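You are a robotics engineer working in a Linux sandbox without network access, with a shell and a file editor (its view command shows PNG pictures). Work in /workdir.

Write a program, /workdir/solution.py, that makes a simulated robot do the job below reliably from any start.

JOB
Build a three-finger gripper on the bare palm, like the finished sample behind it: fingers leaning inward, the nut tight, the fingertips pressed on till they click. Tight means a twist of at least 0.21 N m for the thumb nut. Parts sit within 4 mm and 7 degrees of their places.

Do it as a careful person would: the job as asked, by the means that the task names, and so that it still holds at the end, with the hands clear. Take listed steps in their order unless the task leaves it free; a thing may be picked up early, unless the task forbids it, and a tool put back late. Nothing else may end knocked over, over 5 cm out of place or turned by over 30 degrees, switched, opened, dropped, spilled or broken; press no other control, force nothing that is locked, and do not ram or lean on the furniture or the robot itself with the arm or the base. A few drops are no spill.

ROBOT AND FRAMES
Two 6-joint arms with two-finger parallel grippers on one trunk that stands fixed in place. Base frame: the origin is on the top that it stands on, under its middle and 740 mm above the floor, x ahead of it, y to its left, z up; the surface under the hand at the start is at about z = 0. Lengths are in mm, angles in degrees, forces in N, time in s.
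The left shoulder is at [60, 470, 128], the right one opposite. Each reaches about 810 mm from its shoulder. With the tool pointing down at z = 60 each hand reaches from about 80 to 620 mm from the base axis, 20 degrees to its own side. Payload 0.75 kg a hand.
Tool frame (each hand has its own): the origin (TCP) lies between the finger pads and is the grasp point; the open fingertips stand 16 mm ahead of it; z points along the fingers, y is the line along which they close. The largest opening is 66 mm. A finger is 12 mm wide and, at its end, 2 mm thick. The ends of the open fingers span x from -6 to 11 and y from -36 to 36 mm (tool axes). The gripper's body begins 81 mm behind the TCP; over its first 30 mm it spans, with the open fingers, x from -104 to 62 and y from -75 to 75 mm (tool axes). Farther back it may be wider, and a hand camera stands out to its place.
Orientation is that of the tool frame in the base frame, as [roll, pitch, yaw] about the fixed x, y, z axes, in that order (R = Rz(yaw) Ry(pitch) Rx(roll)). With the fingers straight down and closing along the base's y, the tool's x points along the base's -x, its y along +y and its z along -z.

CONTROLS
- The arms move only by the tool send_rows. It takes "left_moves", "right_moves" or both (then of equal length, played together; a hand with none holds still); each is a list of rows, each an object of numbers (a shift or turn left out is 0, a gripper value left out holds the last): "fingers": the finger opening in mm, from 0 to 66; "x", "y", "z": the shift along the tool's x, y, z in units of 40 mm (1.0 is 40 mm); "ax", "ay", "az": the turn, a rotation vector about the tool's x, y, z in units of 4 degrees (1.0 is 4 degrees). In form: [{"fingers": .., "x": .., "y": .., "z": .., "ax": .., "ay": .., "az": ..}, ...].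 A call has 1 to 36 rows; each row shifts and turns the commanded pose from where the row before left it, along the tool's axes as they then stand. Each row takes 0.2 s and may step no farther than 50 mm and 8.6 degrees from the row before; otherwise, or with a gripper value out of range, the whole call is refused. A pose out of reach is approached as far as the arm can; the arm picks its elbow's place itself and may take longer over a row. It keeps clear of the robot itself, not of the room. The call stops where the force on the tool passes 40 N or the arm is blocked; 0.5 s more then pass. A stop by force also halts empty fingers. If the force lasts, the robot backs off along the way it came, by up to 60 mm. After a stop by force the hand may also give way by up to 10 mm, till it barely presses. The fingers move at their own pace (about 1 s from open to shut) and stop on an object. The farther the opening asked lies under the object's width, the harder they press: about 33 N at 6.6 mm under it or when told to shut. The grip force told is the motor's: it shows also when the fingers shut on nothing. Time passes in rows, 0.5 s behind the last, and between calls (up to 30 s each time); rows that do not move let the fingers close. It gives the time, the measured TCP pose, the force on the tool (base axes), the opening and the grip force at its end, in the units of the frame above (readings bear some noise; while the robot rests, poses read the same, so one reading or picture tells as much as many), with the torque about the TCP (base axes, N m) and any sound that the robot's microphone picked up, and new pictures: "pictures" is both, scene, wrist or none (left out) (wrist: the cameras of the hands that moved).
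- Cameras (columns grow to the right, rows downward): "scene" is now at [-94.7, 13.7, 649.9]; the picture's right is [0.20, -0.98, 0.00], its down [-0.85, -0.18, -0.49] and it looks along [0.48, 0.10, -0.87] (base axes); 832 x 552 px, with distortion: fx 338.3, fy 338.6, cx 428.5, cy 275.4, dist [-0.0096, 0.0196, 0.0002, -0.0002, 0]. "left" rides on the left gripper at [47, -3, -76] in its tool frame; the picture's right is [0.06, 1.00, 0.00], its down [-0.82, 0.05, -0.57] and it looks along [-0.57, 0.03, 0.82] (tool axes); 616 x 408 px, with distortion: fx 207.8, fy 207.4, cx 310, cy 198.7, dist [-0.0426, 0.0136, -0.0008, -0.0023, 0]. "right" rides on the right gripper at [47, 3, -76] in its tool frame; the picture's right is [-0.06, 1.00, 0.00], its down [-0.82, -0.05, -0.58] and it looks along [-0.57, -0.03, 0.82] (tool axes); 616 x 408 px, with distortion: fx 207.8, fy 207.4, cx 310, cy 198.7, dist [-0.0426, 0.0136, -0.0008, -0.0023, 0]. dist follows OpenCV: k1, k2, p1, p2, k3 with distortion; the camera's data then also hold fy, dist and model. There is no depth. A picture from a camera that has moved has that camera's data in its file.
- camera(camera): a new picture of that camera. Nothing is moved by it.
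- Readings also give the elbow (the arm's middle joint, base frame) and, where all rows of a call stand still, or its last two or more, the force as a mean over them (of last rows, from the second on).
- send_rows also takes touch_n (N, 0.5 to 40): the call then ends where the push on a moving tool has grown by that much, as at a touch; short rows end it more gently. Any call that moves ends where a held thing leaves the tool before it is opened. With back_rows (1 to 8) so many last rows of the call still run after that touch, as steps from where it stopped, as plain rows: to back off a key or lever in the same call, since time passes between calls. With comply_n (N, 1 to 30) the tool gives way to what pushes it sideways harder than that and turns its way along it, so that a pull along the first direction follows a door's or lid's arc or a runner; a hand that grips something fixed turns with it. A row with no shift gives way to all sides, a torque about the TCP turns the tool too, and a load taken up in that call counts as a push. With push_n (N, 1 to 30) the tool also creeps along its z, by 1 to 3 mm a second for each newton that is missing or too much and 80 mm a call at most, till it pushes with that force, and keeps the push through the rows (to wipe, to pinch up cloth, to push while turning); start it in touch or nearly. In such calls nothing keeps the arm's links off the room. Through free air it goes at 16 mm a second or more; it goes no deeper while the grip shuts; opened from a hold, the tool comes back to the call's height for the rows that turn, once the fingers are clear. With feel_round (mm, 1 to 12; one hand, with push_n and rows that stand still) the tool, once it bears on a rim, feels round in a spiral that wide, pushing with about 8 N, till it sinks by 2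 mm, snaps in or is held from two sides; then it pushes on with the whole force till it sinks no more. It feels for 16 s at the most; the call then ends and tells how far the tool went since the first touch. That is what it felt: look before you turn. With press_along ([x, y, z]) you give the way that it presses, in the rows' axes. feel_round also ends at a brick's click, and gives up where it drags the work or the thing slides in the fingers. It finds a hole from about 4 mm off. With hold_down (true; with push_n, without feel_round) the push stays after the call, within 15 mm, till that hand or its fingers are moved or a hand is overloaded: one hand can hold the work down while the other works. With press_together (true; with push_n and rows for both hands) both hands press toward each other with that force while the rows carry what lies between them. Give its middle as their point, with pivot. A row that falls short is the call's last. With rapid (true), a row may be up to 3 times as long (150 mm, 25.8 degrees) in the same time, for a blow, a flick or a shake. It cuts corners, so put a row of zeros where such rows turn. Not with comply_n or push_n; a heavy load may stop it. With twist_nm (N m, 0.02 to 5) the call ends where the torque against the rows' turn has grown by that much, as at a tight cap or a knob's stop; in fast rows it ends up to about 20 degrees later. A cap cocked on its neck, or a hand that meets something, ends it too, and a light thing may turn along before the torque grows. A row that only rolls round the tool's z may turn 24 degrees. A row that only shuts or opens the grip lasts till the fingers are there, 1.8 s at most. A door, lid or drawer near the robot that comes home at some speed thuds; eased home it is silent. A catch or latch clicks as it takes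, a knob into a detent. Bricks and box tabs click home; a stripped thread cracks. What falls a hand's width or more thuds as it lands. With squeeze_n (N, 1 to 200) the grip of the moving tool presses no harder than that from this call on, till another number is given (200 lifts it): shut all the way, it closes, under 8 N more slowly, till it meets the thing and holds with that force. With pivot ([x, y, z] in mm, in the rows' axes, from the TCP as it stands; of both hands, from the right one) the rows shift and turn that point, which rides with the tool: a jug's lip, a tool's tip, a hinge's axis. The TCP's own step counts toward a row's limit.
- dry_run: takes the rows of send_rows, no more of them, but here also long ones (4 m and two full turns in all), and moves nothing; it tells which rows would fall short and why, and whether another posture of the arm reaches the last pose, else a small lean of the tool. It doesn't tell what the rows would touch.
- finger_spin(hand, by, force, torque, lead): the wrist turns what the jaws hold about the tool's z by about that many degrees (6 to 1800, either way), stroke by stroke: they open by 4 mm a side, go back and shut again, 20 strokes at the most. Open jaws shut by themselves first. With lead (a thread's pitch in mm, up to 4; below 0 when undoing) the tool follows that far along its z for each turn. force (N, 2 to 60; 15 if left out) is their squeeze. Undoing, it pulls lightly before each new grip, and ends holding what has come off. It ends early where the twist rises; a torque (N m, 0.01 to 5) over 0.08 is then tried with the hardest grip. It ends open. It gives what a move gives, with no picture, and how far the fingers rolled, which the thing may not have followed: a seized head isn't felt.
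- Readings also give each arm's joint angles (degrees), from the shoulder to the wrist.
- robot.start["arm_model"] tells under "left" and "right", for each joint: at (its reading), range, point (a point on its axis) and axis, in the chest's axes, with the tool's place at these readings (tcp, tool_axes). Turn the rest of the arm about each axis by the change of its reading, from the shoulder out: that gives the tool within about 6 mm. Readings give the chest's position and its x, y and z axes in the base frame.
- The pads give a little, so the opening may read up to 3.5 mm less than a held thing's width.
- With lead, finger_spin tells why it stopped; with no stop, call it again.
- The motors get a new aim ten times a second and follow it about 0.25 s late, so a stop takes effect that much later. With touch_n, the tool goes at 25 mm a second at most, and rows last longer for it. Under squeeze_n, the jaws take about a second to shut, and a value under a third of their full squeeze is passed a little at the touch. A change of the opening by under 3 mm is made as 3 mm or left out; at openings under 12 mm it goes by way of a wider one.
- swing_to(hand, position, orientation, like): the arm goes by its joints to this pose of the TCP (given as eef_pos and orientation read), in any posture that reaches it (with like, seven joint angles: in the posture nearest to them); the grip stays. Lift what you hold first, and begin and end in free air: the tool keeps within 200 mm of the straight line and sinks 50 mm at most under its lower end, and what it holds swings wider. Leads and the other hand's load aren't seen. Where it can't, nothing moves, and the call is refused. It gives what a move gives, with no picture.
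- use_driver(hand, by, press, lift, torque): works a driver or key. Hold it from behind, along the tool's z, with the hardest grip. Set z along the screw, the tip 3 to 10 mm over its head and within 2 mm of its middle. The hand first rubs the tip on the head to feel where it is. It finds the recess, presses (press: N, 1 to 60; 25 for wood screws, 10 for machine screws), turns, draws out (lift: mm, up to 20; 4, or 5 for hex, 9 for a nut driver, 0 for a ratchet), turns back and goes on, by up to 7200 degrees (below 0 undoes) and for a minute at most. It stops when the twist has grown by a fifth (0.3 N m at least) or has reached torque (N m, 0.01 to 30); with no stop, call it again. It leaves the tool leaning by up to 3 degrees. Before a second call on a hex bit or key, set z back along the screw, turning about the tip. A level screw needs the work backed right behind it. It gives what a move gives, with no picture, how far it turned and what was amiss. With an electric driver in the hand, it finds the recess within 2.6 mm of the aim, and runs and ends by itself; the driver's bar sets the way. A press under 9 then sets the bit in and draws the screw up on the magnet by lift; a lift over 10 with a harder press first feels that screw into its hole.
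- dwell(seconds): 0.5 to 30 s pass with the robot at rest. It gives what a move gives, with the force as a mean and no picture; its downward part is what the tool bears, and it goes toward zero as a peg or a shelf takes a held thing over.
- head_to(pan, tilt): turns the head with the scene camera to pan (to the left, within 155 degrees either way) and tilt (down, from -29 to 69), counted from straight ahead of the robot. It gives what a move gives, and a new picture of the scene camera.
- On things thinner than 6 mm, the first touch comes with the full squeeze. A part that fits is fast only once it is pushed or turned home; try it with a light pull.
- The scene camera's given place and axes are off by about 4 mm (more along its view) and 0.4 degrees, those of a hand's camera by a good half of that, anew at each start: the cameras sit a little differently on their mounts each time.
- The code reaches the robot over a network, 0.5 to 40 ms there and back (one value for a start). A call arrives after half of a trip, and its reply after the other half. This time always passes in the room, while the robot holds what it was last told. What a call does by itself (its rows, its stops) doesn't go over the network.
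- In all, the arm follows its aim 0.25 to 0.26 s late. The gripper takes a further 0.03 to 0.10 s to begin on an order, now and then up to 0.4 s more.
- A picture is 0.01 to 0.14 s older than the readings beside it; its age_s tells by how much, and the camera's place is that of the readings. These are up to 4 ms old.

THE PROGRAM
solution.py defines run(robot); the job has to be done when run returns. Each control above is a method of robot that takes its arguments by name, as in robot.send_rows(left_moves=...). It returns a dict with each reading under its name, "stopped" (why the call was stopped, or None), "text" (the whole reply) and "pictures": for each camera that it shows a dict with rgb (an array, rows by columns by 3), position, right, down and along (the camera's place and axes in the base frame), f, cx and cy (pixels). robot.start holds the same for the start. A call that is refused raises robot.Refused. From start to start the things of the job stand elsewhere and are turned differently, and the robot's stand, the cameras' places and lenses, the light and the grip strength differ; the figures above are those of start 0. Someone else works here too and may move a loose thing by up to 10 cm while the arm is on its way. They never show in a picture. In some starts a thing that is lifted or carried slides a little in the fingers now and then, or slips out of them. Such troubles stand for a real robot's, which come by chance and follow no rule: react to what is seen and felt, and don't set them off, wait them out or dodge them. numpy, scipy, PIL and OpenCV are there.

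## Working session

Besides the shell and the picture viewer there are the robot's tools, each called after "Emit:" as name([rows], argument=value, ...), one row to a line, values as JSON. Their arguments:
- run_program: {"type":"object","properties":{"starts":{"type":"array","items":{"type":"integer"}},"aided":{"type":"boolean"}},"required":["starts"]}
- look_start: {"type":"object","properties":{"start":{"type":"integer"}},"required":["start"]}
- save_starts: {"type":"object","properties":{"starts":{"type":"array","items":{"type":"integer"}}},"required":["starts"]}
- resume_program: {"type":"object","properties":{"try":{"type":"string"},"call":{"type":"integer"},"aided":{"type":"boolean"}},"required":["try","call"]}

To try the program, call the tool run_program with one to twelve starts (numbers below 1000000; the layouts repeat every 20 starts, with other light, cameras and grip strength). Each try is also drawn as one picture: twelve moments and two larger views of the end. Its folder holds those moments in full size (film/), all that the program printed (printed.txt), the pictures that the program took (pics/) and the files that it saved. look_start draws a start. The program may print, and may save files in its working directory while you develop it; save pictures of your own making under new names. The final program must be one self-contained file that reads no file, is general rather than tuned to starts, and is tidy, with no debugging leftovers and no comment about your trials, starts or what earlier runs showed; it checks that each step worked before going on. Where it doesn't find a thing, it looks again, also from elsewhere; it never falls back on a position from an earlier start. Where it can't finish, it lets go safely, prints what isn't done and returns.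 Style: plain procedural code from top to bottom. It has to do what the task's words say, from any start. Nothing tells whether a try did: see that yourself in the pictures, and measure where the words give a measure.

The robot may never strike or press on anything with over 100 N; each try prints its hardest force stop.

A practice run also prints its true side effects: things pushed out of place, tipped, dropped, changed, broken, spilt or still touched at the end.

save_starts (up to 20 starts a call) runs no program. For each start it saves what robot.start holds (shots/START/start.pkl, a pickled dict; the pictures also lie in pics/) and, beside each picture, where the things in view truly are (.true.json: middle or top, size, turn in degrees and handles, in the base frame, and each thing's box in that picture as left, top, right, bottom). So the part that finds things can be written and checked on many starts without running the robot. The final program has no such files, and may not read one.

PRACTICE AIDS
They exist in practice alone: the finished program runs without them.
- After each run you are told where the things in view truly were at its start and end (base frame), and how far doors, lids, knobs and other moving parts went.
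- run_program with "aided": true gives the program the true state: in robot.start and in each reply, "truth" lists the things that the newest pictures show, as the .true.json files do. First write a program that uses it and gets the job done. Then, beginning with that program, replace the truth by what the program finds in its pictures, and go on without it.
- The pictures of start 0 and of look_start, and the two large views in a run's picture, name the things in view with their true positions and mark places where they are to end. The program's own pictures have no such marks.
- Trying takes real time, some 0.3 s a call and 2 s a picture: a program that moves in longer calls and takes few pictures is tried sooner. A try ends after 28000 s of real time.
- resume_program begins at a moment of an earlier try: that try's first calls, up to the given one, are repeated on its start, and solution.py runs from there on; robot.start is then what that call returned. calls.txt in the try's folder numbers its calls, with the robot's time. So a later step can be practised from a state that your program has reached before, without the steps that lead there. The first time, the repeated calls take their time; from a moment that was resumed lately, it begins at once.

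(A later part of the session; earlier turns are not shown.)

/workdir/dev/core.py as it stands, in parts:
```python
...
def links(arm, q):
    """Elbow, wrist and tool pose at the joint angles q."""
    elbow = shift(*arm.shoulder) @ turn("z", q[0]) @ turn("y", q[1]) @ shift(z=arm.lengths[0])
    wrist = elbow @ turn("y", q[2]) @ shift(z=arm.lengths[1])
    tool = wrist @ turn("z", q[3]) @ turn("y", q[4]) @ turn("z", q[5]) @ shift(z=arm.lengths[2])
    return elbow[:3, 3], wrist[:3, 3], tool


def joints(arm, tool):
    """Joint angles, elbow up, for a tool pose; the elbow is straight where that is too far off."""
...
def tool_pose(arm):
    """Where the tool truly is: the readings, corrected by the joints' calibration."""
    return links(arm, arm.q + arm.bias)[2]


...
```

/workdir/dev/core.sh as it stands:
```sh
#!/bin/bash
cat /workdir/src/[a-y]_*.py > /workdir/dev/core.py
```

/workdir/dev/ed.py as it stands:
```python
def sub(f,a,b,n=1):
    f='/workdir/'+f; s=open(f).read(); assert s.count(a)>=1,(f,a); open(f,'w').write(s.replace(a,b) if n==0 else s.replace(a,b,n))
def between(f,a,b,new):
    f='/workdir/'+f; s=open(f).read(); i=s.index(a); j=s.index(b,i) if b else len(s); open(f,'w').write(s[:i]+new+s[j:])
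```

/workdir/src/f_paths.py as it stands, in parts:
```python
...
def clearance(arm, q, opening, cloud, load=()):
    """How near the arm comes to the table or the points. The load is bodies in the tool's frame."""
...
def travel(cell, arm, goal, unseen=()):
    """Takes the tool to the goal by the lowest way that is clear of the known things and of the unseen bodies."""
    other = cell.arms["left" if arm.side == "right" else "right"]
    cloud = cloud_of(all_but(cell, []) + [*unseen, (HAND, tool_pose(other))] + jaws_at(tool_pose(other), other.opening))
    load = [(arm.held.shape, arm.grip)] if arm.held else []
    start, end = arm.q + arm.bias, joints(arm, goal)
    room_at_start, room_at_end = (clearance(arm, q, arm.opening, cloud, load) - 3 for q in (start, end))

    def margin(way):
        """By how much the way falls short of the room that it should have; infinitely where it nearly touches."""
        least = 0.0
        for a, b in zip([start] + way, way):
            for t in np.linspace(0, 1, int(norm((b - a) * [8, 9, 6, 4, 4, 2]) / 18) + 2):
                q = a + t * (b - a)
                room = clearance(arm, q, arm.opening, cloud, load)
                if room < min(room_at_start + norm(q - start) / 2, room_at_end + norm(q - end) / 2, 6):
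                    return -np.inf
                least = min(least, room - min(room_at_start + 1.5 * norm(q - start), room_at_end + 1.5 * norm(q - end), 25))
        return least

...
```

```bash
cd /workdir && cat src/k_job.py; cat dev/mk.sh; cat dev/x_trace.py | head -80; cat dev/x_drop.py
```

```text
# ---------------------------------------------------------------- the job

MOST_STEPS = 70
MOST_TROUBLES = 20


def make_cell(robot):
    cell = Record(robot=robot, arms={side: make_arm(robot, side) for side in ("left", "right")}, scene_error=np.eye(4))
    cell.things = [make_thing("mast", np.eye(4))] + [make_thing("base", shift(*arm.shoulder[:2])) for arm in cell.arms.values()]
    cell.palm, cell.calibrated, cell.refuted = None, False, {kind: [] for kind in WANTED}
    return cell


def carry_one(cell, kind):
    """Mounts one part of that kind, or brings one nearer to being mounted. Fingers that lie need the most room and go first."""
    things = held_parts(cell) or [thing for thing in loose(cell, kind) if kind == "finger" and not thing.on] or loose(cell, kind)
    if not things:
        raise Trouble(f"no loose {kind} is in sight")
    for thing in without(things, held_parts(cell)):
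        if has_fallen(thing) and not thing.examined:
            examine(cell, thing)
            return
    carry = plan(cell, things, open_seats(cell, things[0].kind))
    if carry.cost == np.inf:
        if held_parts(cell):
            raise Trouble(f"the {things[0].kind} can't go on as it is held")
        (shove if things[0].examined else examine)(cell, things[0])
        return
    arm = cell.arms[carry.side]
    clear_for(cell, arm)
    if not arm.held:
        if not approach(cell, carry):
            return
        pick(cell, carry)
    if carry.seat:
        mount(cell, carry)
    else:
        put_down(cell, arm, carry.end)


def next_step(cell):
    """Does the first thing that is not yet done. Returns False when there is none."""
    for kind in ORDER:
        for thing in mounted(cell, kind):
            if kind in ("nut", "tip") and not thing.fast and not held_parts(cell):
                (tighten if kind == "nut" else press_home)(cell, thing)
                return True
        if open_seats(cell, kind):
            carry_one(cell, kind)
            return True
    return False


def inspect(cell):
    """Looks the gripper over with a hand's camera: what sits in its seats, what is gone, what lies loose on the palm."""
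    arm = min(cell.arms.values(), key=lambda arm: norm(arm.shoulder - cell.palm.pose[:3, 3]) + 1000 * bool(arm.held))
    clear_for(cell, arm)
    set_jaws(arm, 66)
    views, lost = [], missing(cell, "finger") or missing(cell, "tip")
    unseen = [(SHAPES["sample"], cell.palm.pose @ shift(z=-40))] if lost and mounted(cell, "nut") else []
    for outward, sideways, roll in ((10, 0, 0), (-10, 0, -90), (0, 0, 110)):
        goal = viewpoint(cell, arm, place(cell.palm.pose, PALM_TOP * UP), outward, sideways, roll, unseen)
        if goal is not None:
            travel(cell, arm, goal, unseen)
            views.append(wrist_view(arm))
            see_host(cell, views[-1], cell.palm)
            views[-1].palm = cell.palm.pose
    for view in views:
        change = cell.palm.pose @ inv(view.palm)
        view.pose, view.back, view.hand = change @ view.pose, view.back @ inv(change), moved(view.hand, change)
    for kind in ORDER if views else ():
        for thing in mounted(cell, kind):
            seat = Record(host=thing.on, offset=inv(thing.on.pose) @ thing.pose, entry=12)
            bare = len(with_load(cell, thing)) == 1 and not (kind in ("knuckle", "plate") and mounted(cell, "nut"))
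            if bare and not (kind == "nut" and thing.fast) and not any(fit_seat(cell, view, thing, seat).sits for view in views):
                forget(cell, thing)
        for seat in open_seats(cell, kind) if missing(cell, kind) else ():
            thing = make_thing(kind, None)
            fit = max((fit_seat(cell, view, thing, seat) for view in views), key=lambda fit: fit.shows + fit.share)
            if fit.shows and fit.share > 0.55 and missing(cell, kind):
                cell.things.append(thing)
                thing.pose = fit.pose
                if fit.sits:
                    take_as_seated(thing, seat, fit)
        for view in views:
            fits = search(view, kind, cell.things, missing(cell, kind), tops_for(cell, kind)) if missing(cell, kind) else []
            cell.things += [make_thing(kind, fit.pose, views=[view]) for fit in fits if fit.share > 0.5]
    park(cell, arm)


def back_off(cell):
    """Gets both hands away from the work; what is still held stays held."""
    for arm in cell.arms.values():
        play(arm, [{}])
        if arm.held and abs(arm.opening - arm.grasp.width) > 6:
            forget(cell, arm.held)
            arm.held = None
        if not arm.held and 4 < arm.opening < 38:
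            set_jaws(arm, arm.opening + 10)
        if tool_pose(arm)[2, 3] < 230:
            move_joints(arm, [raised(arm, arm.q + arm.bias, 45)], 8)


def take_stock(cell):
    """Finds out where everything is, at the start and after a trouble."""
    back_off(cell)
    survey(cell)
    if not cell.calibrated:
        calibrate(cell)
    for arm in cell.arms.values():
        arm.mishaps += 1
        if arm.held and arm.mishaps > 1:
            lay_down(cell, arm)
            park(cell, arm)
    if any(missing(cell, kind) for kind in ORDER):
        inspect(cell)
        look_around(cell)
    for kind in WANTED:
        if missing(cell, kind):
            cell.refuted[kind].clear()


def build(cell):
    """Works through the job, taking stock anew after each trouble."""
    troubles, upset = 0, True
    for _ in range(MOST_STEPS):
        try:
            if upset:
                take_stock(cell)
                upset = False
            if not next_step(cell):
                inspect(cell)
                if not next_step(cell):
                    return
        except (Trouble, cell.robot.Refused) as trouble:
            print("Trouble:", trouble)
            troubles, upset = troubles + 1, True
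            if troubles > MOST_TROUBLES:
                return


def stand_clear(cell):
    """Puts on the table what is still held and takes both hands away."""
    for _ in range(3):
        try:
            back_off(cell)
            for arm in sorted(cell.arms.values(), key=lambda arm: bool(arm.held)):
                if arm.held:
                    lay_down(cell, arm)
                park(cell, arm)
            return
        except (Trouble, cell.robot.Refused) as trouble:
            print("Trouble:", trouble)


def report(cell):
    undone = []
    for kind in ORDER:
        done = [thing for thing in mounted(cell, kind) if thing.fast or kind not in ("nut", "tip")] if cell.palm else []
        if len(done) < WANTED[kind]:
            undone.append(f"{kind} ({len(done)} of {WANTED[kind]} done)")
    print("Not done: " + ", ".join(undone) if undone else "The gripper is built.")


def run(robot):
    cell = make_cell(robot)
    build(cell)
    stand_clear(cell)
    report(cell)
#!/bin/bash
# usage: [STATE=runs/x/stateN.pkl] mk.sh files...  (core sources + experiment -> solution.py)
cd /workdir; cat src/[a-y]_*.py "$@" > solution.py
if [ -n "$STATE" ]; then echo "import base64; _STATE = pickle.loads(base64.b64decode('$(base64 -w0 $STATE)'))" >> solution.py; fi
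python3 -m py_compile solution.py && wc -l solution.py


# ================= development tracer (not part of the final program)
import pickle, time, os, sys
np.set_printoptions(suppress=True, precision=2, linewidth=220)
_T = Record(out=None, n=0, depth=0, cell=None, pics=0, last=None, truth=[], keys=0, t0=time.time())
def log(*a):
    if _T.out is None: _T.out = open("out.txt", "w")
    print("%3d" % _T.n + " " * _T.depth, *[round(float(x), 2) if isinstance(x, (float, np.floating)) else x for x in a], file=_T.out, flush=True)
class Spy:
    def __init__(self, robot): self._r = robot; self.start = robot.start; self.Refused = robot.Refused
    def __getattr__(self, name):
        f = getattr(self._r, name)
        def call(**k):
            _T.n += 1
            if _T.n > 1250 or time.time() - _T.t0 > 2500: log("WATCHDOG"); raise SystemExit("watchdog")
            r = f(**k); _T.last = r
            if r.get("pictures"): print(_T.n, file=open("picmap.txt", "a"))
            if r.get("pictures") and r.get("truth"): _T.truth = r["truth"]["things"] if isinstance(r["truth"], dict) else r["truth"]
            if "heard" in r["text"] and not _T.keys: _T.keys = 1; log("keys", [(a, b) for a, b in r.items() if "heard" in a or "sound" in a])
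            notes = [l for l in r["text"].split("\n") if l and not any(l.startswith(p) for p in ("left_", "right_", "clock", "chest", "head pan", "truth")) and "picture" not in l.lower()[:12]]
            notes = [l for l in notes if any(w in l.lower() for w in ("click", "thud", "crack", "sound", "heard", "stop", "slip", "left the", "felt", "roll", "twist", "short"))]
            notes = [l for l in notes if "stops so far" not in l]
            if notes: log("   >>", name, {a: b for a, b in k.items() if "moves" not in a}, " | ".join(notes)[:500])
            return r
        return call
_KIND = {'gripper palm': 'palm', 'clamp plate': 'plate', 'knuckle': 'knuckle', 'gripper finger': 'finger', 'thumb nut': 'nut', 'rubber fingertip': 'tip', 'finger holder': 'holder'}
_MID = {'palm': (0, 0, 48), 'plate': (0, 0, 11), 'knuckle': (-8, 0, 19), 'finger': (-3.5, 0, 49), 'nut': (0, 0, 7.5), 'tip': (0, 0, 13.5), 'holder': (0, 0, 12)}
def true_of(thing):
    m = place(thing.pose, _MID[thing.kind])
    c = [t for t in _T.truth if _KIND.get(t["name"]) == thing.kind]
    return min(c, key=lambda t: norm(np.array(t["centre"]) - m)) if c else None
def err_of(thing):
    t = true_of(thing)
    return place(thing.pose, _MID[thing.kind]) - t["centre"] if t else np.full(3, np.nan)
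def _snap(view, groups, others, name):
    U = [project(view, visible_edges(view, b, others)[:, :3]) for b in groups]
    A = np.vstack(U + [project(view, place(b[0][1], b[0][0].corners)) for b in groups])
    x0, y0 = np.clip(A.min(0) - 20, 0, view.size - 40).astype(int); x1, y1 = np.clip(A.max(0) + 20, 40, view.size).astype(int)
    x1, y1 = max(x1, x0 + 40), max(y1, y0 + 40)
    s = 480 / max(x1 - x0, y1 - y0)
    im = cv2.resize((255 * (view.rgb[y0:y1, x0:x1, ::-1] / 255.) ** 0.75).astype(np.uint8), None, fx=s, fy=s, interpolation=cv2.INTER_CUBIC)
    for u, col in zip(U, itertools.cycle([(0, 0, 255), (0, 255, 255)])):
        for p in u: cv2.circle(im, tuple(np.round(((p - [x0, y0] + 0.5) * s - 0.5) * 8).astype(int)), 7, col, -1, cv2.LINE_AA, 3)
    cv2.putText(im, "%d %s" % (_T.n, name), (4, 16), 0, 0.5, (255, 255, 255), 1)
    _T.pics += 1
    cv2.imwrite("f%03d_%03d_%s.jpg" % (_T.n, _T.pics, name), im)
def _wrap(name, after=None, before=None, quiet=False):
    f = globals()[name]
    def g(*a, **k):
        pre = before(*a, **k) if before else None
        if not quiet: _T.depth += 1
        try:
            r = f(*a, **k)
        except Trouble as e:
            if not getattr(e, "seen", 0): log("TROUBLE in", name, ":", e); e.seen = 1
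            raise
        finally:
            if not quiet: _T.depth -= 1
        if after: after(r, pre, *a, **k)
        return r
    globals()[name] = g
def _state(cell):
    arms = {s: {k: v for k, v in vars(a).items() if k not in ("robot", "held", "grasp")} for s, a in cell.arms.items()}
    idx = lambda t: next((i for i, o in enumerate(cell.things) if o is t), None)
    for s, a in cell.arms.items():
        arms[s]["held"] = idx(a.held); arms[s]["grasp"] = a.grasp
    return dict(n=_T.n, arms=arms, things=[(t.kind, t.pose, idx(t.on)) for t in cell.things], fast=[t.fast for t in cell.things], scene_error=cell.scene_error,
                extra={k: v for k, v in vars(cell).items() if k not in ("robot", "arms", "things", "palm", "scene_error")})
def checkpoint(cell): pickle.dump(_state(cell), open("state%03d.pkl" % _T.n, "wb"))
def restore(robot, st):
    cell = Record(robot=robot, scene_error=st["scene_error"], **st["extra"]); _T.n = st["n"]
    cell.things = [make_thing(k, p) for k, p, _ in st["things"]]
    for t, (_, _, on) in zip(cell.things, st["things"]): t.on = None if on is None else cell.things[on]
    cell.arms = {s: Record(robot=robot, **a) for s, a in st["arms"].items()}
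    for a in cell.arms.values(): a.held = None if a.held is None else cell.things[a.held]
    for t, f in zip(cell.things, st["fast"]): t.fast = f
    cell.palm = of_kind(cell, "palm")[0]; _T.cell = cell
    return cell
def _tr(r, pre, cell, view, thing, doubt, reach, yaws=(0,)):


# ================= development only: lets parts fall on purpose to try the recovery
_D = Record(rng=None, count=0, kinds=[])
_move_joints = move_joints
def move_joints(arm, goals, pace=30.0):
    caller = sys._getframe(1).f_code.co_name
    if _D.rng is None:
        _D.rng = np.random.default_rng(int(abs(arm.robot.start["pictures"]["scene"]["position"][0]) * 1000) + int(arm.robot.start["pictures"]["scene"]["rgb"].sum()) % 1000)
    if caller == "travel" and arm.held and _D.count < 4 and arm.held.kind not in _D.kinds and _D.rng.random() < DROP_P[arm.held.kind]:
        _D.count += 1; _D.kinds.append(arm.held.kind)
        way = [arm.q + arm.bias] + list(goals)
        length = np.r_[0, np.cumsum([norm(place(links(arm, b)[2], (0, 0, 0)) - place(links(arm, a)[2], (0, 0, 0))) for a, b in zip(way, way[1:])])]
        at = _D.rng.random() * length[-1]; i = np.searchsorted(length, at) - 1
        _move_joints(arm, way[1:i + 1] + [way[i] + (way[i + 1] - way[i]) * (at - length[i]) / (length[i + 1] - length[i])], pace)
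        log("TROUBLE in TEST : drop", arm.held.kind, tool_pose(arm)[:3, 3].round())
        set_jaws(arm, arm.grasp.width + 10); set_jaws(arm, 0)
        e = Trouble("test drop of the " + arm.held.kind); e.seen = 1
        raise e
    return _move_joints(arm, goals, pace)
DROP_P = dict(knuckle=0.25, plate=0.3, nut=0.5, finger=0.4, tip=0.5)
```

```bash
cd /workdir && export OMP_NUM_THREADS=1 OPENBLAS_NUM_THREADS=1 && PYTHONPATH=dev python3 - <<'E'
from ed import *
sub('src/f_paths.py','''                room = clearance(arm, q, arm.opening, cloud, load)
                if room < min(room_at_start + norm(q - start) / 2, room_at_end + norm(q - end) / 2, 6):
                    return -np.inf
''','''                room, spot = clearance(arm, q, arm.opening, cloud, load), links(arm, q)[2][:3, 3]
                if room < min(room_at_start + norm(spot - first) / 15, room_at_end + norm(spot - goal[:3, 3]) / 15, 4):
                    return -np.inf
''')
sub('src/f_paths.py','''    start, end = arm.q + arm.bias, joints(arm, goal)
''','''    start, end, first = arm.q + arm.bias, joints(arm, goal), tool_pose(arm)[:3, 3]
''')
E
dev/core.sh; cd dev && cat /tmp/list.txt | wc -w && timeout 560 python3 t_scene.py $(cat /tmp/list.txt) 2>&1 | cut -c1-200 | tail -30
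```

```text
45
../runs/017_start113/pics/006_scene.png 3.1s 
../runs/017_start115/pics/006_scene.png 2.5s 
../runs/019_start116/pics/006_scene.png 2.3s 
../runs/019_start118/pics/006_scene.png 2.4s 
../runs/019_start119/pics/006_scene.png 2.3s 
../runs/020_start120/pics/006_scene.png 2.2s 
../runs/022_start121/pics/007_scene.png 2.3s 
../runs/020_start122/pics/006_scene.png 2.4s 
../runs/021_start123/pics/006_scene.png 2.4s 
../runs/022_start124/pics/006_scene.png 2.6s 
../runs/020_start125/pics/006_scene.png 2.4s 
../runs/020_start126/pics/006_scene.png 3.1s finger !!59/1/90
../runs/022_start127/pics/006_scene.png 2.4s 
../runs/022_start128/pics/006_scene.png 2.4s 
../runs/021_start129/pics/006_scene.png 2.6s 
../runs/022_start130/pics/005_scene.png 2.2s 
../runs/022_start131/pics/006_scene.png 2.2s 
../runs/022_start132/pics/007_scene.png 2.3s 
../runs/022_start133/pics/006_scene.png 2.5s 
../runs/020_start134/pics/006_scene.png 2.2s 
../runs/023_start140/pics/006_scene.png 2.2s 
../runs/023_start141/pics/005_scene.png 2.1s 
../runs/023_start142/pics/006_scene.png 2.3s 
../runs/023_start143/pics/006_scene.png 2.2s 
../runs/023_start144/pics/006_scene.png 2.5s 
../runs/023_start145/pics/006_scene.png 2.2s 
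../runs/023_start148/pics/006_scene.png 2.3s 
../runs/023_start149/pics/006_scene.png 2.4s 
../runs/023_start150/pics/006_scene.png 2.2s 
../runs/023_start153/pics/006_scene.png 2.6s 
```

```bash
cd /workdir && export OMP_NUM_THREADS=1 OPENBLAS_NUM_THREADS=1 && dev/mk.sh dev/x_trace.py && cp -r src dev/keep/src_run025
```

```text
2109 solution.py
```

Emit:
run_program(starts=[170,171,172,173,174,175,176,177,178,179,186])

```text
start 170: the program ran to its end; ended at 674 s after 479 calls; force stops 0; side effects: none; picture: runs/025_start170/film.png
truly, at the start (base frame, mm): gripper palm middle [279.0, -46.0, 48.0], turned -45.0 degrees; clamp plate middle [229.0, 285.0, 11.0], turned 28.0 degrees; knuckle middle [404.0, -187.0, 19.0], turned 82.0 degrees; gripper finger middle [347.0, -292.0, 55.0], turned -89.0 degrees; knuckle middle [445.0, 59.0, 19.0], turned -100.0 degrees; gripper finger middle [348.0, -346.0, 55.0], turned -89.0 degrees; knuckle middle [283.0, 124.0, 19.0], turned 26.0 degrees; gripper finger middle [348.0, -401.0, 55.0], turned -89.0 degrees; thumb nut middle [452.0, 240.0, 8.0], turned 39.0 degrees; rubber fingertip middle [206.0, -264.0, 14.0], turned 174.0 degrees; rubber fingertip middle [147.0, -322.0, 14.0], turned -43.0 degrees; rubber fingertip middle [269.0, -314.0, 14.0], turned -151.0 degrees; finger holder middle [348.0, -350.0, 12.0], turned -89.0 degrees
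truly, at the end (base frame, mm): gripper palm middle [278.0, -48.0, 48.0], turned -45.0 degrees; clamp plate middle [279.0, -48.0, 69.0], turned -33.0 degrees; knuckle middle [240.0, -37.0, 65.0], turned 164.0 degrees; gripper finger middle [290.0, -91.0, 115.0], turned -76.0 degrees; knuckle middle [289.0, -87.0, 65.0], turned -75.0 degrees; gripper finger middle [235.0, -36.0, 115.0], turned 164.0 degrees; knuckle middle [307.0, -21.0, 65.0], turned 45.0 degrees; gripper finger middle [310.0, -17.0, 115.0], turned 45.0 degrees; thumb nut middle [278.0, -48.0, 87.0], turned -7.0 degrees; rubber fingertip middle [243.0, -39.0, 168.0], turned 173.0 degrees; rubber fingertip middle [304.0, -23.0, 168.0], turned -177.0 degrees; rubber fingertip middle [288.0, -84.0, 168.0], turned -150.0 degrees; finger holder middle [346.0, -350.0, 12.0], turned -90.0 degrees; safety goggles middle [640.0, -640.0, 37.0], turned -77.0 degrees
The gripper is built.

start 171: the program ran to its end; ended at 741 s after 526 calls; force stops 0; side effects: none; picture: runs/025_start171/film.png
truly, at the start (base frame, mm): gripper palm middle [342.0, -79.0, 48.0], turned -110.0 degrees; clamp plate middle [190.0, -24.0, 11.0], turned 31.0 degrees; knuckle middle [465.0, 77.0, 19.0], turned 17.0 degrees; gripper finger middle [365.0, -244.0, 55.0], turned -101.0 degrees; knuckle middle [187.0, 133.0, 19.0], turned 57.0 degrees; gripper finger middle [354.0, -298.0, 55.0], turned -101.0 degrees; knuckle middle [372.0, 176.0, 19.0], turned 145.0 degrees; gripper finger middle [343.0, -352.0, 55.0], turned -101.0 degrees; thumb nut middle [248.0, 94.0, 8.0], turned 92.0 degrees; rubber fingertip middle [192.0, -237.0, 14.0], turned -66.0 degrees; rubber fingertip middle [144.0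, -217.0, 14.0], turned -58.0 degrees; rubber fingertip middle [231.0, -357.0, 14.0], turned -79.0 degrees; finger holder middle [353.0, -302.0, 12.0], turned -101.0 degrees; safety goggles middle [640.0, -590.0, 37.0], turned -77.0 degrees
truly, at the end (base frame, mm): gripper palm middle [342.0, -81.0, 48.0], turned -110.0 degrees; clamp plate middle [341.0, -81.0, 69.0], turned 25.0 degrees; knuckle middle [380.0, -95.0, 65.0], turned -21.0 degrees; gripper finger middle [307.0, -110.0, 115.0], turned -140.0 degrees; knuckle middle [310.0, -107.0, 65.0], turned -140.0 degrees; gripper finger middle [384.0, -97.0, 115.0], turned -20.0 degrees; knuckle middle [335.0, -41.0, 65.0], turned 100.0 degrees; gripper finger middle [335.0, -37.0, 115.0], turned 101.0 degrees; thumb nut middle [342.0, -81.0, 87.0], turned 33.0 degrees; rubber fingertip middle [313.0, -105.0, 169.0], turned -86.0 degrees; rubber fingertip middle [336.0, -45.0, 168.0], turned 55.0 degrees; rubber fingertip middle [376.0, -94.0, 168.0], turned -68.0 degrees; finger holder middle [353.0, -301.0, 12.0], turned -102.0 degrees; safety goggles middle [640.0, -590.0, 37.0], turned -77.0 degrees; calculator middle [640.0, 490.0, 10.0], turned -91.0 degrees
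The gripper is built.

start 172: the program ran to its end; ended at 670 s after 470 calls; force stops 0; side effects: none; picture: runs/025_start172/film.png
truly, at the start (base frame, mm): gripper palm middle [275.0, -131.0, 48.0], turned -61.0 degrees; clamp plate middle [143.0, 47.0, 11.0], turned 1.0 degrees; knuckle middle [82.0, 150.0, 19.0], turned -108.0 degrees; gripper finger middle [398.0, -298.0, 55.0], turned -112.0 degrees; knuckle middle [398.0, 172.0, 19.0], turned 24.0 degrees; gripper finger middle [377.0, -349.0, 55.0], turned -112.0 degrees; knuckle middle [333.0, -3.0, 19.0], turned 171.0 degrees; gripper finger middle [357.0, -400.0, 55.0], turned -112.0 degrees; thumb nut middle [304.0, 261.0, 8.0], turned 90.0 degrees; rubber fingertip middle [261.0, -277.0, 14.0], turned -64.0 degrees; rubber fingertip middle [140.0, -272.0, 14.0], turned -116.0 degrees; rubber fingertip middle [180.0, -335.0, 14.0], turned -78.0 degrees; finger holder middle [376.0, -353.0, 12.0], turned -112.0 degrees; safety goggles middle [590.0, -640.0, 37.0], turned -77.0 degrees; calculator middle [590.0, 440.0, 10.0], turned -91.0 degrees
truly, at the end (base frame, mm): gripper palm middle [275.0, -135.0, 48.0], turned -65.0 degrees; clamp plate middle [276.0, -135.0, 69.0], turned -18.0 degrees; knuckle middle [272.0, -175.0, 65.0], turned -95.0 degrees; gripper finger middle [272.0, -179.0, 115.0], turned -94.0 degrees; knuckle middle [311.0, -118.0, 65.0], turned 25.0 degrees; gripper finger middle [238.0, -109.0, 115.0], turned 146.0 degrees; knuckle middle [242.0, -112.0, 65.0], turned 145.0 degrees; gripper finger middle [315.0, -116.0, 115.0], turned 26.0 degrees; thumb nut middle [275.0, -135.0, 87.0], turned -66.0 degrees; rubber fingertip middle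 [245.0, -114.0, 168.0], turned -38.0 degrees; rubber fingertip middle [273.0, -171.0, 168.0], turned -105.0 degrees; rubber fingertip middle [308.0, -119.0, 168.0], turned -97.0 degrees; finger holder middle [372.0, -354.0, 12.0], turned -113.0 degrees; safety goggles middle [590.0, -640.0, 37.0], turned -77.0 degrees; calculator middle [590.0, 440.0, 10.0], turned -91.0 degrees
The gripper is built.

start 173: the program ran to its end; ended at 710 s after 504 calls; force stops 0; side effects: none; picture: runs/025_start173/film.png
truly, at the start (base frame, mm): gripper palm middle [362.0, -106.0, 48.0], turned 160.0 degrees; clamp plate middle [49.0, 162.0, 11.0], turned 72.0 degrees; knuckle middle [184.0, -120.0, 19.0], turned -140.0 degrees; gripper finger middle [315.0, -247.0, 55.0], turned -73.0 degrees; knuckle middle [295.0, 117.0, 19.0], turned 112.0 degrees; gripper finger middle [331.0, -300.0, 55.0], turned -73.0 degrees; knuckle middle [170.0, 188.0, 19.0], turned 14.0 degrees; gripper finger middle [348.0, -352.0, 55.0], turned -73.0 degrees; thumb nut middle [371.0, 186.0, 8.0], turned -89.0 degrees; rubber fingertip middle [233.0, -227.0, 14.0], turned -77.0 degrees; rubber fingertip middle [127.0, -293.0, 14.0], turned -89.0 degrees; rubber fingertip middle [232.0, -290.0, 14.0], turned 0.0 degrees; finger holder middle [332.0, -303.0, 12.0], turned -73.0 degrees
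truly, at the end (base frame, mm): gripper palm middle [361.0, -107.0, 48.0], turned 159.0 degrees; clamp plate middle [360.0, -108.0, 69.0], turned 36.0 degrees; knuckle middle [345.0, -145.0, 65.0], turned -111.0 degrees; gripper finger middle [344.0, -149.0, 115.0], turned -112.0 degrees; knuckle middle [336.0, -75.0, 65.0], turned 128.0 degrees; gripper finger middle [333.0, -72.0, 115.0], turned 128.0 degrees; knuckle middle [400.0, -101.0, 65.0], turned 8.0 degrees; gripper finger middle [405.0, -100.0, 115.0], turned 8.0 degrees; thumb nut middle [361.0, -107.0, 87.0], turned 155.0 degrees; rubber fingertip middle [338.0, -79.0, 168.0], turned -86.0 degrees; rubber fingertip middle [396.0, -101.0, 168.0], turned -80.0 degrees; rubber fingertip middle [347.0, -141.0, 168.0], turned 24.0 degrees; finger holder middle [328.0, -305.0, 12.0], turned -74.0 degrees; safety goggles middle [590.0, -640.0, 37.0], turned -77.0 degrees; calculator middle [590.0, 440.0, 10.0], turned -91.0 degrees
Trouble: the knuckle is not where it was seen
The gripper is built.

start 174: the program ran to its end; ended at 702 s after 486 calls; force stops 0; side effects: none; picture: runs/025_start174/film.png
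truly, at the start (base frame, mm): gripper palm middle [293.0, 17.0, 48.0], turned -66.0 degrees; clamp plate middle [253.0, 284.0, 11.0], turned -88.0 degrees; knuckle middle [1.0, 185.0, 19.0], turned -78.0 degrees; gripper finger middle [320.0, -153.0, 55.0], turned -88.0 degrees; knuckle middle [355.0, 431.0, 19.0], turned -145.0 degrees; gripper finger middle [323.0, -208.0, 55.0], turned -88.0 degrees; knuckle middle [167.0, 34.0, 19.0], turned -100.0 degrees; gripper finger middle [325.0, -263.0, 55.0], turned -88.0 degrees; thumb nut middle [347.0, 226.0, 8.0], turned -86.0 degrees; rubber fingertip middle [201.0, -104.0, 14.0], turned -95.0 degrees; rubber fingertip middle [248.0, -172.0, 14.0], turned -21.0 degrees; rubber fingertip middle [108.0, -151.0, 14.0], turned -152.0 degrees; finger holder middle [323.0, -212.0, 12.0], turned -88.0 degrees
truly, at the end (base frame, mm): gripper palm middle [291.0, 19.0, 48.0], turned -70.0 degrees; clamp plate middle [291.0, 19.0, 69.0], turned -113.0 degrees; knuckle middle [329.0, 33.0, 65.0], turned 20.0 degrees; gripper finger middle [284.0, -25.0, 115.0], turned -99.0 degrees; knuckle middle [260.0, 45.0, 65.0], turned 141.0 degrees; gripper finger middle [333.0, 35.0, 115.0], turned 21.0 degrees; knuckle middle [284.0, -20.0, 65.0], turned -100.0 degrees; gripper finger middle [256.0, 48.0, 115.0], turned 141.0 degrees; thumb nut middle [291.0, 19.0, 87.0], turned -134.0 degrees; rubber fingertip middle [325.0, 32.0, 169.0], turned -77.0 degrees; rubber fingertip middle [263.0, 43.0, 168.0], turned -60.0 degrees; rubber fingertip middle [285.0, -16.0, 168.0], turned 154.0 degrees; safety goggles middle [590.0, -490.0, 37.0], turned -77.0 degrees; finger holder middle [322.0, -214.0, 12.0], turned -88.0 degrees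; calculator middle [590.0, 590.0, 10.0], turned -91.0 degrees
Trouble: the knuckle is not where it was seen
The gripper is built.

start 175: the program ran to its end; ended at 816 s after 562 calls; force stops 0; side effects: none; picture: runs/025_start175/film.png
truly, at the start (base frame, mm): gripper palm middle [296.0, -32.0, 48.0], turned 37.0 degrees; clamp plate middle [62.0, 98.0, 11.0], turned -130.0 degrees; knuckle middle [245.0, 304.0, 19.0], turned 127.0 degrees; gripper finger middle [347.0, -202.0, 55.0], turned -52.0 degrees; knuckle middle [144.0, 96.0, 19.0], turned -16.0 degrees; gripper finger middle [381.0, -245.0, 55.0], turned -52.0 degrees; knuckle middle [302.0, 297.0, 19.0], turned 72.0 degrees; gripper finger middle [415.0, -289.0, 55.0], turned -52.0 degrees; thumb nut middle [283.0, 204.0, 8.0], turned 62.0 degrees; rubber fingertip middle [123.0, -78.0, 14.0], turned -82.0 degrees; rubber fingertip middle [274.0, -176.0, 14.0], turned -84.0 degrees; rubber fingertip middle [182.0, -204.0, 14.0], turned 95.0 degrees; finger holder middle [383.0, -248.0, 12.0], turned -52.0 degrees
truly, at the end (base frame, mm): gripper palm middle [345.0, -43.0, 48.0], turned 35.0 degrees; clamp plate middle [346.0, -44.0, 69.0], turned -173.0 degrees; knuckle middle [322.0, -10.0, 65.0], turned 125.0 degrees; gripper finger middle [326.0, -84.0, 115.0], turned -116.0 degrees; knuckle middle [386.0, -40.0, 65.0], turned 4.0 degrees; gripper finger middle [320.0, -7.0, 115.0], turned 125.0 degrees; knuckle middle [328.0, -79.0, 65.0], turned -116.0 degrees; gripper finger middle [390.0, -39.0, 115.0], turned 5.0 degrees; thumb nut middle [345.0, -43.0, 87.0], turned 91.0 degrees; rubber fingertip middle [325.0, -14.0, 168.0], turned -63.0 degrees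; rubber fingertip middle [382.0, -40.0, 168.0], turned -109.0 degrees; rubber fingertip middle [329.0, -76.0, 168.0], turned 100.0 degrees; finger holder middle [383.0, -248.0, 12.0], turned -52.0 degrees; safety goggles middle [590.0, -540.0, 37.0], turned -77.0 degrees; calculator middle [590.0, 540.0, 10.0], turned -91.0 degrees
Trouble: the palm is not where it was seen
The gripper is built.

start 176: the program ran to its end; ended at 689 s after 498 calls; force stops 0; side effects: none; picture: runs/025_start176/film.png
truly, at the start (base frame, mm): gripper palm middle [333.0, -5.0, 48.0], turned -103.0 degrees; clamp plate middle [438.0, 190.0, 11.0], turned 42.0 degrees; knuckle middle [430.0, 287.0, 19.0], turned -157.0 degrees; gripper finger middle [391.0, -148.0, 55.0], turned -62.0 degrees; knuckle middle [497.0, 362.0, 19.0], turned 39.0 degrees; gripper finger middle [417.0, -196.0, 55.0], turned -62.0 degrees; knuckle middle [321.0, 258.0, 19.0], turned -164.0 degrees; gripper finger middle [443.0, -245.0, 55.0], turned -62.0 degrees; thumb nut middle [261.0, 151.0, 8.0], turned 144.0 degrees; rubber fingertip middle [222.0, -161.0, 14.0], turned -55.0 degrees; rubber fingertip middle [303.0, -190.0, 14.0], turned -61.0 degrees; rubber fingertip middle [225.0, -280.0, 14.0], turned -112.0 degrees; finger holder middle [419.0, -199.0, 12.0], turned -62.0 degrees
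truly, at the end (base frame, mm): gripper palm middle [332.0, -7.0, 48.0], turned -104.0 degrees; clamp plate middle [332.0, -7.0, 69.0], turned 14.0 degrees; knuckle middle [320.0, 32.0, 65.0], turned 106.0 degrees; gripper finger middle [300.0, -39.0, 115.0], turned -134.0 degrees; knuckle middle [371.0, -16.0, 65.0], turned -14.0 degrees; gripper finger middle [375.0, -17.0, 115.0], turned -14.0 degrees; knuckle middle [304.0, -36.0, 65.0], turned -134.0 degrees; gripper finger middle [319.0, 36.0, 115.0], turned 106.0 degrees; thumb nut middle [332.0, -7.0, 87.0], turned 156.0 degrees; rubber fingertip middle [306.0, -33.0, 168.0], turned -25.0 degrees; rubber fingertip middle [367.0, -15.0, 168.0], turned -2.0 degrees; rubber fingertip middle [322.0, 28.0, 168.0], turned -36.0 degrees; safety goggles middle [640.0, -540.0, 37.0], turned -77.0 degrees; finger holder middle [418.0, -199.0, 12.0], turned -62.0 degrees
The gripper is built.

start 177: the program ran to its end; ended at 678 s after 464 calls; force stops 0; side effects: none; picture: runs/025_start177/film.png
truly, at the start (base frame, mm): gripper palm middle [269.0, -121.0, 48.0], turned -65.0 degrees; clamp plate middle [294.0, 171.0, 11.0], turned -63.0 degrees; knuckle middle [256.0, 61.0, 19.0], turned -59.0 degrees; gripper finger middle [393.0, -257.0, 55.0], turned -94.0 degrees; knuckle middle [421.0, -6.0, 19.0], turned -144.0 degrees; gripper finger middle [390.0, -312.0, 55.0], turned -94.0 degrees; knuckle middle [195.0, 20.0, 19.0], turned -115.0 degrees; gripper finger middle [386.0, -367.0, 55.0], turned -94.0 degrees; thumb nut middle [332.0, 36.0, 8.0], turned -25.0 degrees; rubber fingertip middle [323.0, -243.0, 14.0], turned -65.0 degrees; rubber fingertip middle [316.0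, -292.0, 14.0], turned -91.0 degrees; rubber fingertip middle [95.0, -325.0, 14.0], turned -72.0 degrees; finger holder middle [389.0, -316.0, 12.0], turned -94.0 degrees; calculator middle [590.0, 440.0, 10.0], turned -91.0 degrees; safety goggles middle [590.0, -640.0, 37.0], turned -77.0 degrees
truly, at the end (base frame, mm): gripper palm middle [269.0, -122.0, 48.0], turned -65.0 degrees; clamp plate middle [268.0, -121.0, 69.0], turned -131.0 degrees; knuckle middle [236.0, -98.0, 65.0], turned 145.0 degrees; gripper finger middle [265.0, -166.0, 115.0], turned -95.0 degrees; knuckle middle [305.0, -104.0, 65.0], turned 25.0 degrees; gripper finger middle [232.0, -96.0, 115.0], turned 144.0 degrees; knuckle middle [265.0, -162.0, 65.0], turned -95.0 degrees; gripper finger middle [309.0, -102.0, 115.0], turned 24.0 degrees; thumb nut middle [269.0, -122.0, 87.0], turned -46.0 degrees; rubber fingertip middle [239.0, -101.0, 168.0], turned -41.0 degrees; rubber fingertip middle [265.0, -159.0, 169.0], turned -32.0 degrees; rubber fingertip middle [302.0, -106.0, 168.0], turned -123.0 degrees; finger holder middle [389.0, -316.0, 12.0], turned -93.0 degrees; safety goggles middle [590.0, -640.0, 37.0], turned -77.0 degrees; calculator middle [590.0, 440.0, 10.0], turned -91.0 degrees
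The gripper is built.

start 178: the program ran to its end; ended at 1689 s after 897 calls; force stops 0; side effects: none; picture: runs/025_start178/film.png
truly, at the start (base frame, mm): gripper palm middle [296.0, 60.0, 48.0], turned -80.0 degrees; clamp plate middle [343.0, 275.0, 11.0], turned 115.0 degrees; knuckle middle [117.0, 217.0, 19.0], turned 175.0 degrees; gripper finger middle [399.0, -83.0, 55.0], turned -88.0 degrees; knuckle middle [301.0, 361.0, 19.0], turned -38.0 degrees; gripper finger middle [400.0, -138.0, 55.0], turned -88.0 degrees; knuckle middle [161.0, 61.0, 19.0], turned 71.0 degrees; gripper finger middle [402.0, -193.0, 55.0], turned -88.0 degrees; thumb nut middle [379.0, 421.0, 8.0], turned -52.0 degrees; rubber fingertip middle [319.0, -72.0, 14.0], turned -124.0 degrees; rubber fingertip middle [328.0, -177.0, 14.0], turned -109.0 degrees; rubber fingertip middle [273.0, -63.0, 14.0], turned -62.0 degrees; finger holder middle [400.0, -142.0, 12.0], turned -88.0 degrees
truly, at the end (base frame, mm): gripper palm middle [296.0, 58.0, 48.0], turned -79.0 degrees; clamp plate middle [295.0, 58.0, 69.0], turned 62.0 degrees; knuckle middle [335.0, 65.0, 65.0], turned 11.0 degrees; gripper finger middle [340.0, 66.0, 115.0], turned 11.0 degrees; knuckle middle [283.0, 20.0, 65.0], turned -109.0 degrees; gripper finger middle [266.0, 91.0, 115.0], turned 131.0 degrees; knuckle middle [269.0, 88.0, 65.0], turned 131.0 degrees; gripper finger middle [304.0, 72.0, 106.0], turned -11.0 degrees; thumb nut middle [296.0, 58.0, 87.0], turned -120.0 degrees; rubber fingertip middle [300.0, 113.0, 73.0], turned 3.0 degrees; rubber fingertip middle [209.0, -21.0, 11.0], turned 59.0 degrees; rubber fingertip middle [141.0, -83.0,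 14.0], turned 37.0 degrees; safety goggles middle [640.0, -440.0, 37.0], turned -77.0 degrees; finger holder middle [400.0, -142.0, 12.0], turned -88.0 degrees
Trouble: the tip does not sit in its seat
Trouble: the tip is not where it was seen
Trouble: the tip is not where it was seen
Trouble: the tip is not where it was seen
Trouble: the tip is not where it was seen
Trouble: the tip is not where it was seen
Trouble: the tip is not where it was seen
Trouble: the tip is not where it was seen
Trouble: the tip is not where it was seen
Trouble: the tip is not where it was seen
Trouble: the tip does not sit in its seat
Trouble: the tip does not sit in its seat
Trouble: the tip is not where it was seen
Trouble: the tip is not where it was seen
Trouble: the finger does not sit in its seat
Trouble: the finger is not where it was seen
Trouble: the finger is not where it was seen
Trouble: the finger is not where it was seen
Trouble: the finger is not where it was seen
Trouble: no grasp brings the finger to its place
Trouble: the finger is not where it was seen
Not done: finger (2 of 3 done), tip (0 of 3 done)

start 179: the program ran to its end; ended at 1640 s after 1036 calls; force stops 1, the hardest at 47 N; side effects: none; picture: runs/025_start179/film.png
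truly, at the start (base frame, mm): gripper palm middle [357.0, 111.0, 48.0], turned -87.0 degrees; clamp plate middle [351.0, 313.0, 11.0], turned 38.0 degrees; knuckle middle [127.0, 258.0, 19.0], turned 140.0 degrees; gripper finger middle [349.0, -76.0, 55.0], turned -62.0 degrees; knuckle middle [445.0, 268.0, 19.0], turned -67.0 degrees; gripper finger middle [375.0, -125.0, 55.0], turned -62.0 degrees; knuckle middle [217.0, 116.0, 19.0], turned 95.0 degrees; gripper finger middle [400.0, -174.0, 55.0], turned -62.0 degrees; thumb nut middle [278.0, 414.0, 8.0], turned -7.0 degrees; rubber fingertip middle [209.0, -33.0, 14.0], turned -72.0 degrees; rubber fingertip middle [192.0, -117.0, 14.0], turned -42.0 degrees; rubber fingertip middle [276.0, -213.0, 14.0], turned -105.0 degrees; finger holder middle [376.0, -128.0, 12.0], turned -62.0 degrees
truly, at the end (base frame, mm): gripper palm middle [355.0, 114.0, 48.0], turned -86.0 degrees; clamp plate middle [355.0, 114.0, 69.0], turned 40.0 degrees; knuckle middle [331.0, 147.0, 65.0], turned 125.0 degrees; gripper finger middle [400.0, 117.0, 115.0], turned 5.0 degrees; knuckle middle [395.0, 116.0, 65.0], turned 5.0 degrees; gripper finger middle [328.0, 150.0, 115.0], turned 125.0 degrees; knuckle middle [338.0, 78.0, 65.0], turned -116.0 degrees; gripper finger middle [336.0, 74.0, 115.0], turned -118.0 degrees; thumb nut middle [355.0, 114.0, 87.0], turned -62.0 degrees; rubber fingertip middle [333.0, 143.0, 168.0], turned -50.0 degrees; rubber fingertip middle [340.0, 81.0, 168.0], turned -20.0 degrees; rubber fingertip middle [391.0, 116.0, 167.0], turned -80.0 degrees; safety goggles middle [640.0, -440.0, 37.0], turned -77.0 degrees; finger holder middle [372.0, -127.0, 12.0], turned -64.0 degrees
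Trouble: the left hand does not get to the knuckle
Trouble: the left hand does not get to the knuckle
Trouble: the knuckle is not where it was seen
Trouble: the left hand does not get to the knuckle
Trouble: the knuckle is not where it was seen
Trouble: the knuckle is not where it was seen
Trouble: the left hand does not get to the knuckle
Trouble: the left hand does not get to the knuckle
Trouble: the left arm stopped in row 5 (left hand): the force on the tool passed its limit at 47 N (the readings are from after the stop); the commanded pose is now the measured one
Trouble: the knuckle does not go in
Trouble: the knuckle does not go in
Trouble: the tip is not on its peg
Trouble: the tip is not where it was seen
Trouble: the tip is not where it was seen
Trouble: the tip is not where it was seen
Trouble: the tip is not where it was seen
Trouble: the tip is not where it was seen
Trouble: the tip is not where it was seen
Trouble: the tip is not where it was seen
Trouble: the tip is not where it was seen
Trouble: the tip is not where it was seen
Not done: tip (2 of 3 done)

start 186: the program ran to its end; ended at 802 s after 521 calls; force stops 0; side effects: none; picture: runs/025_start186/film.png
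truly, at the start (base frame, mm): gripper palm middle [166.0, -17.0, 48.0], turned -69.0 degrees; clamp plate middle [-103.0, 290.0, 11.0], turned 152.0 degrees; knuckle middle [38.0, -176.0, 19.0], turned -122.0 degrees; gripper finger middle [318.0, -156.0, 9.0], turned 70.0 degrees; knuckle middle [323.0, -38.0, 19.0], turned -147.0 degrees; gripper finger middle [285.0, -258.0, 55.0], turned -118.0 degrees; knuckle middle [315.0, 277.0, 19.0], turned -138.0 degrees; gripper finger middle [260.0, -307.0, 55.0], turned -118.0 degrees; thumb nut middle [81.0, 227.0, 8.0], turned -161.0 degrees; rubber fingertip middle [31.0, -104.0, 14.0], turned -125.0 degrees; rubber fingertip middle [105.0, -136.0, 14.0], turned 121.0 degrees; rubber fingertip middle [76.0, -255.0, 14.0], turned -35.0 degrees; finger holder middle [284.0, -261.0, 12.0], turned -118.0 degrees
truly, at the end (base frame, mm): gripper palm middle [167.0, -21.0, 48.0], turned -73.0 degrees; clamp plate middle [167.0, -21.0, 69.0], turned -145.0 degrees; knuckle middle [206.0, -9.0, 65.0], turned 17.0 degrees; gripper finger middle [156.0, -64.0, 115.0], turned -105.0 degrees; knuckle middle [158.0, -59.0, 65.0], turned -104.0 degrees; gripper finger middle [210.0, -7.0, 115.0], turned 16.0 degrees; knuckle middle [138.0, 7.0, 65.0], turned 137.0 degrees; gripper finger middle [134.0, 10.0, 115.0], turned 137.0 degrees; thumb nut middle [167.0, -21.0, 87.0], turned 180.0 degrees; rubber fingertip middle [141.0, 4.0, 168.0], turned -18.0 degrees; rubber fingertip middle [202.0, -10.0, 169.0], turned 120.0 degrees; rubber fingertip middle [159.0, -56.0, 168.0], turned -49.0 degrees; safety goggles middle [490.0, -540.0, 37.0], turned -77.0 degrees; finger holder middle [284.0, -262.0, 12.0], turned -117.0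 degrees; calculator middle [490.0, 540.0, 10.0], turned -91.0 degrees
The gripper is built.
```

```bash
cd /workdir && cat dev/show.sh && python3 dev/sum.py runs/025_start178 | cut -c1-220 | head -60
```

```text
#!/bin/bash
# show.sh run from to
awk -v a=$2 -v b=$3 '$1>=a && $1<=b' /workdir/runs/${1/_/_start}/out.txt | grep -v "stops so far.*N$" | grep -Ev "${4:-nudge|track palm}" | sed -E 's/survey stand[^;]*; sample[^;]*;/survey/; s/ +/ /g; s/\[ /[/g' | cut -c1-${5:-200}
== runs/025_start178
; 29 knuckle l p0  | OK; 58 knuckle l p0  | OK; 86 knuckle l p0  | | OK; 128 plate l p0  | 1(13N) OK; 157 nut l p0  | OK h7.16 s s s h6.99 s h6.59 s s s h3.91 s s s h1.07 s ~0.14 ~0.18 ~0.29 ~0.26 ~0.21 ~0.14 ~0.19 ~0.30
; 360 finger r p15  | OK; 389 finger l p0  | 1/1.0(14N) OK; 416 finger r p15  | OK; 444 finger l p0  | 1(14N) OK; 472 finger r p15  | OK; 500 tip r p15  | 9(13N) 9(12N) 9(13N) 9(15N) 9(16N) 9/1.5(18N) 2(17N) 1(20N) 0(20N
; 572 tip l p0  !!575 first_look : the tip is not where it was seen; 580 tip l p0  !!583 first_look : the tip is not where it was seen [588 examine] !!591 first_look : the tip is not where it was seen [596 examine] !!599
; 612 tip l p0  !!615 first_look : the tip is not where it was seen [620 examine] !!623 first_look : the tip is not where it was seen [629 examine] !!632 first_look : the tip is not where it was seen
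; 639 tip r p15  | | <heard: thud> !!681 check_seated : the tip does not sit in its seat; 687 tip l p0  !!690 approach : replan; 690 tip r p15  | !!719 check_seated : the tip does not sit in its seat [725 examine]
; 728 tip r p15  !!731 first_look : the tip is not where it was seen; 738 tip r p15  !!741 first_look : the tip is not where it was seen [748 inspect] [757 look_around] [764 examine]
; 767 finger l p-30 20>0  | 12(15N) !!798 check_seated : the finger does not sit in its seat [806 inspect] [815 look_around] [815 examine] !!818 first_look : the finger is not where it was seen [825 inspect] [834 look_ar
; 852 finger l p-15  !!855 first_look : the finger is not where it was seen [862 inspect] [871 look_around] [871 examine] !!874 plan : nothing [874 shove] !!874 shove : no grasp brings the finger to its place [881 inspec
897 END real 1398s clock 1689.2
```

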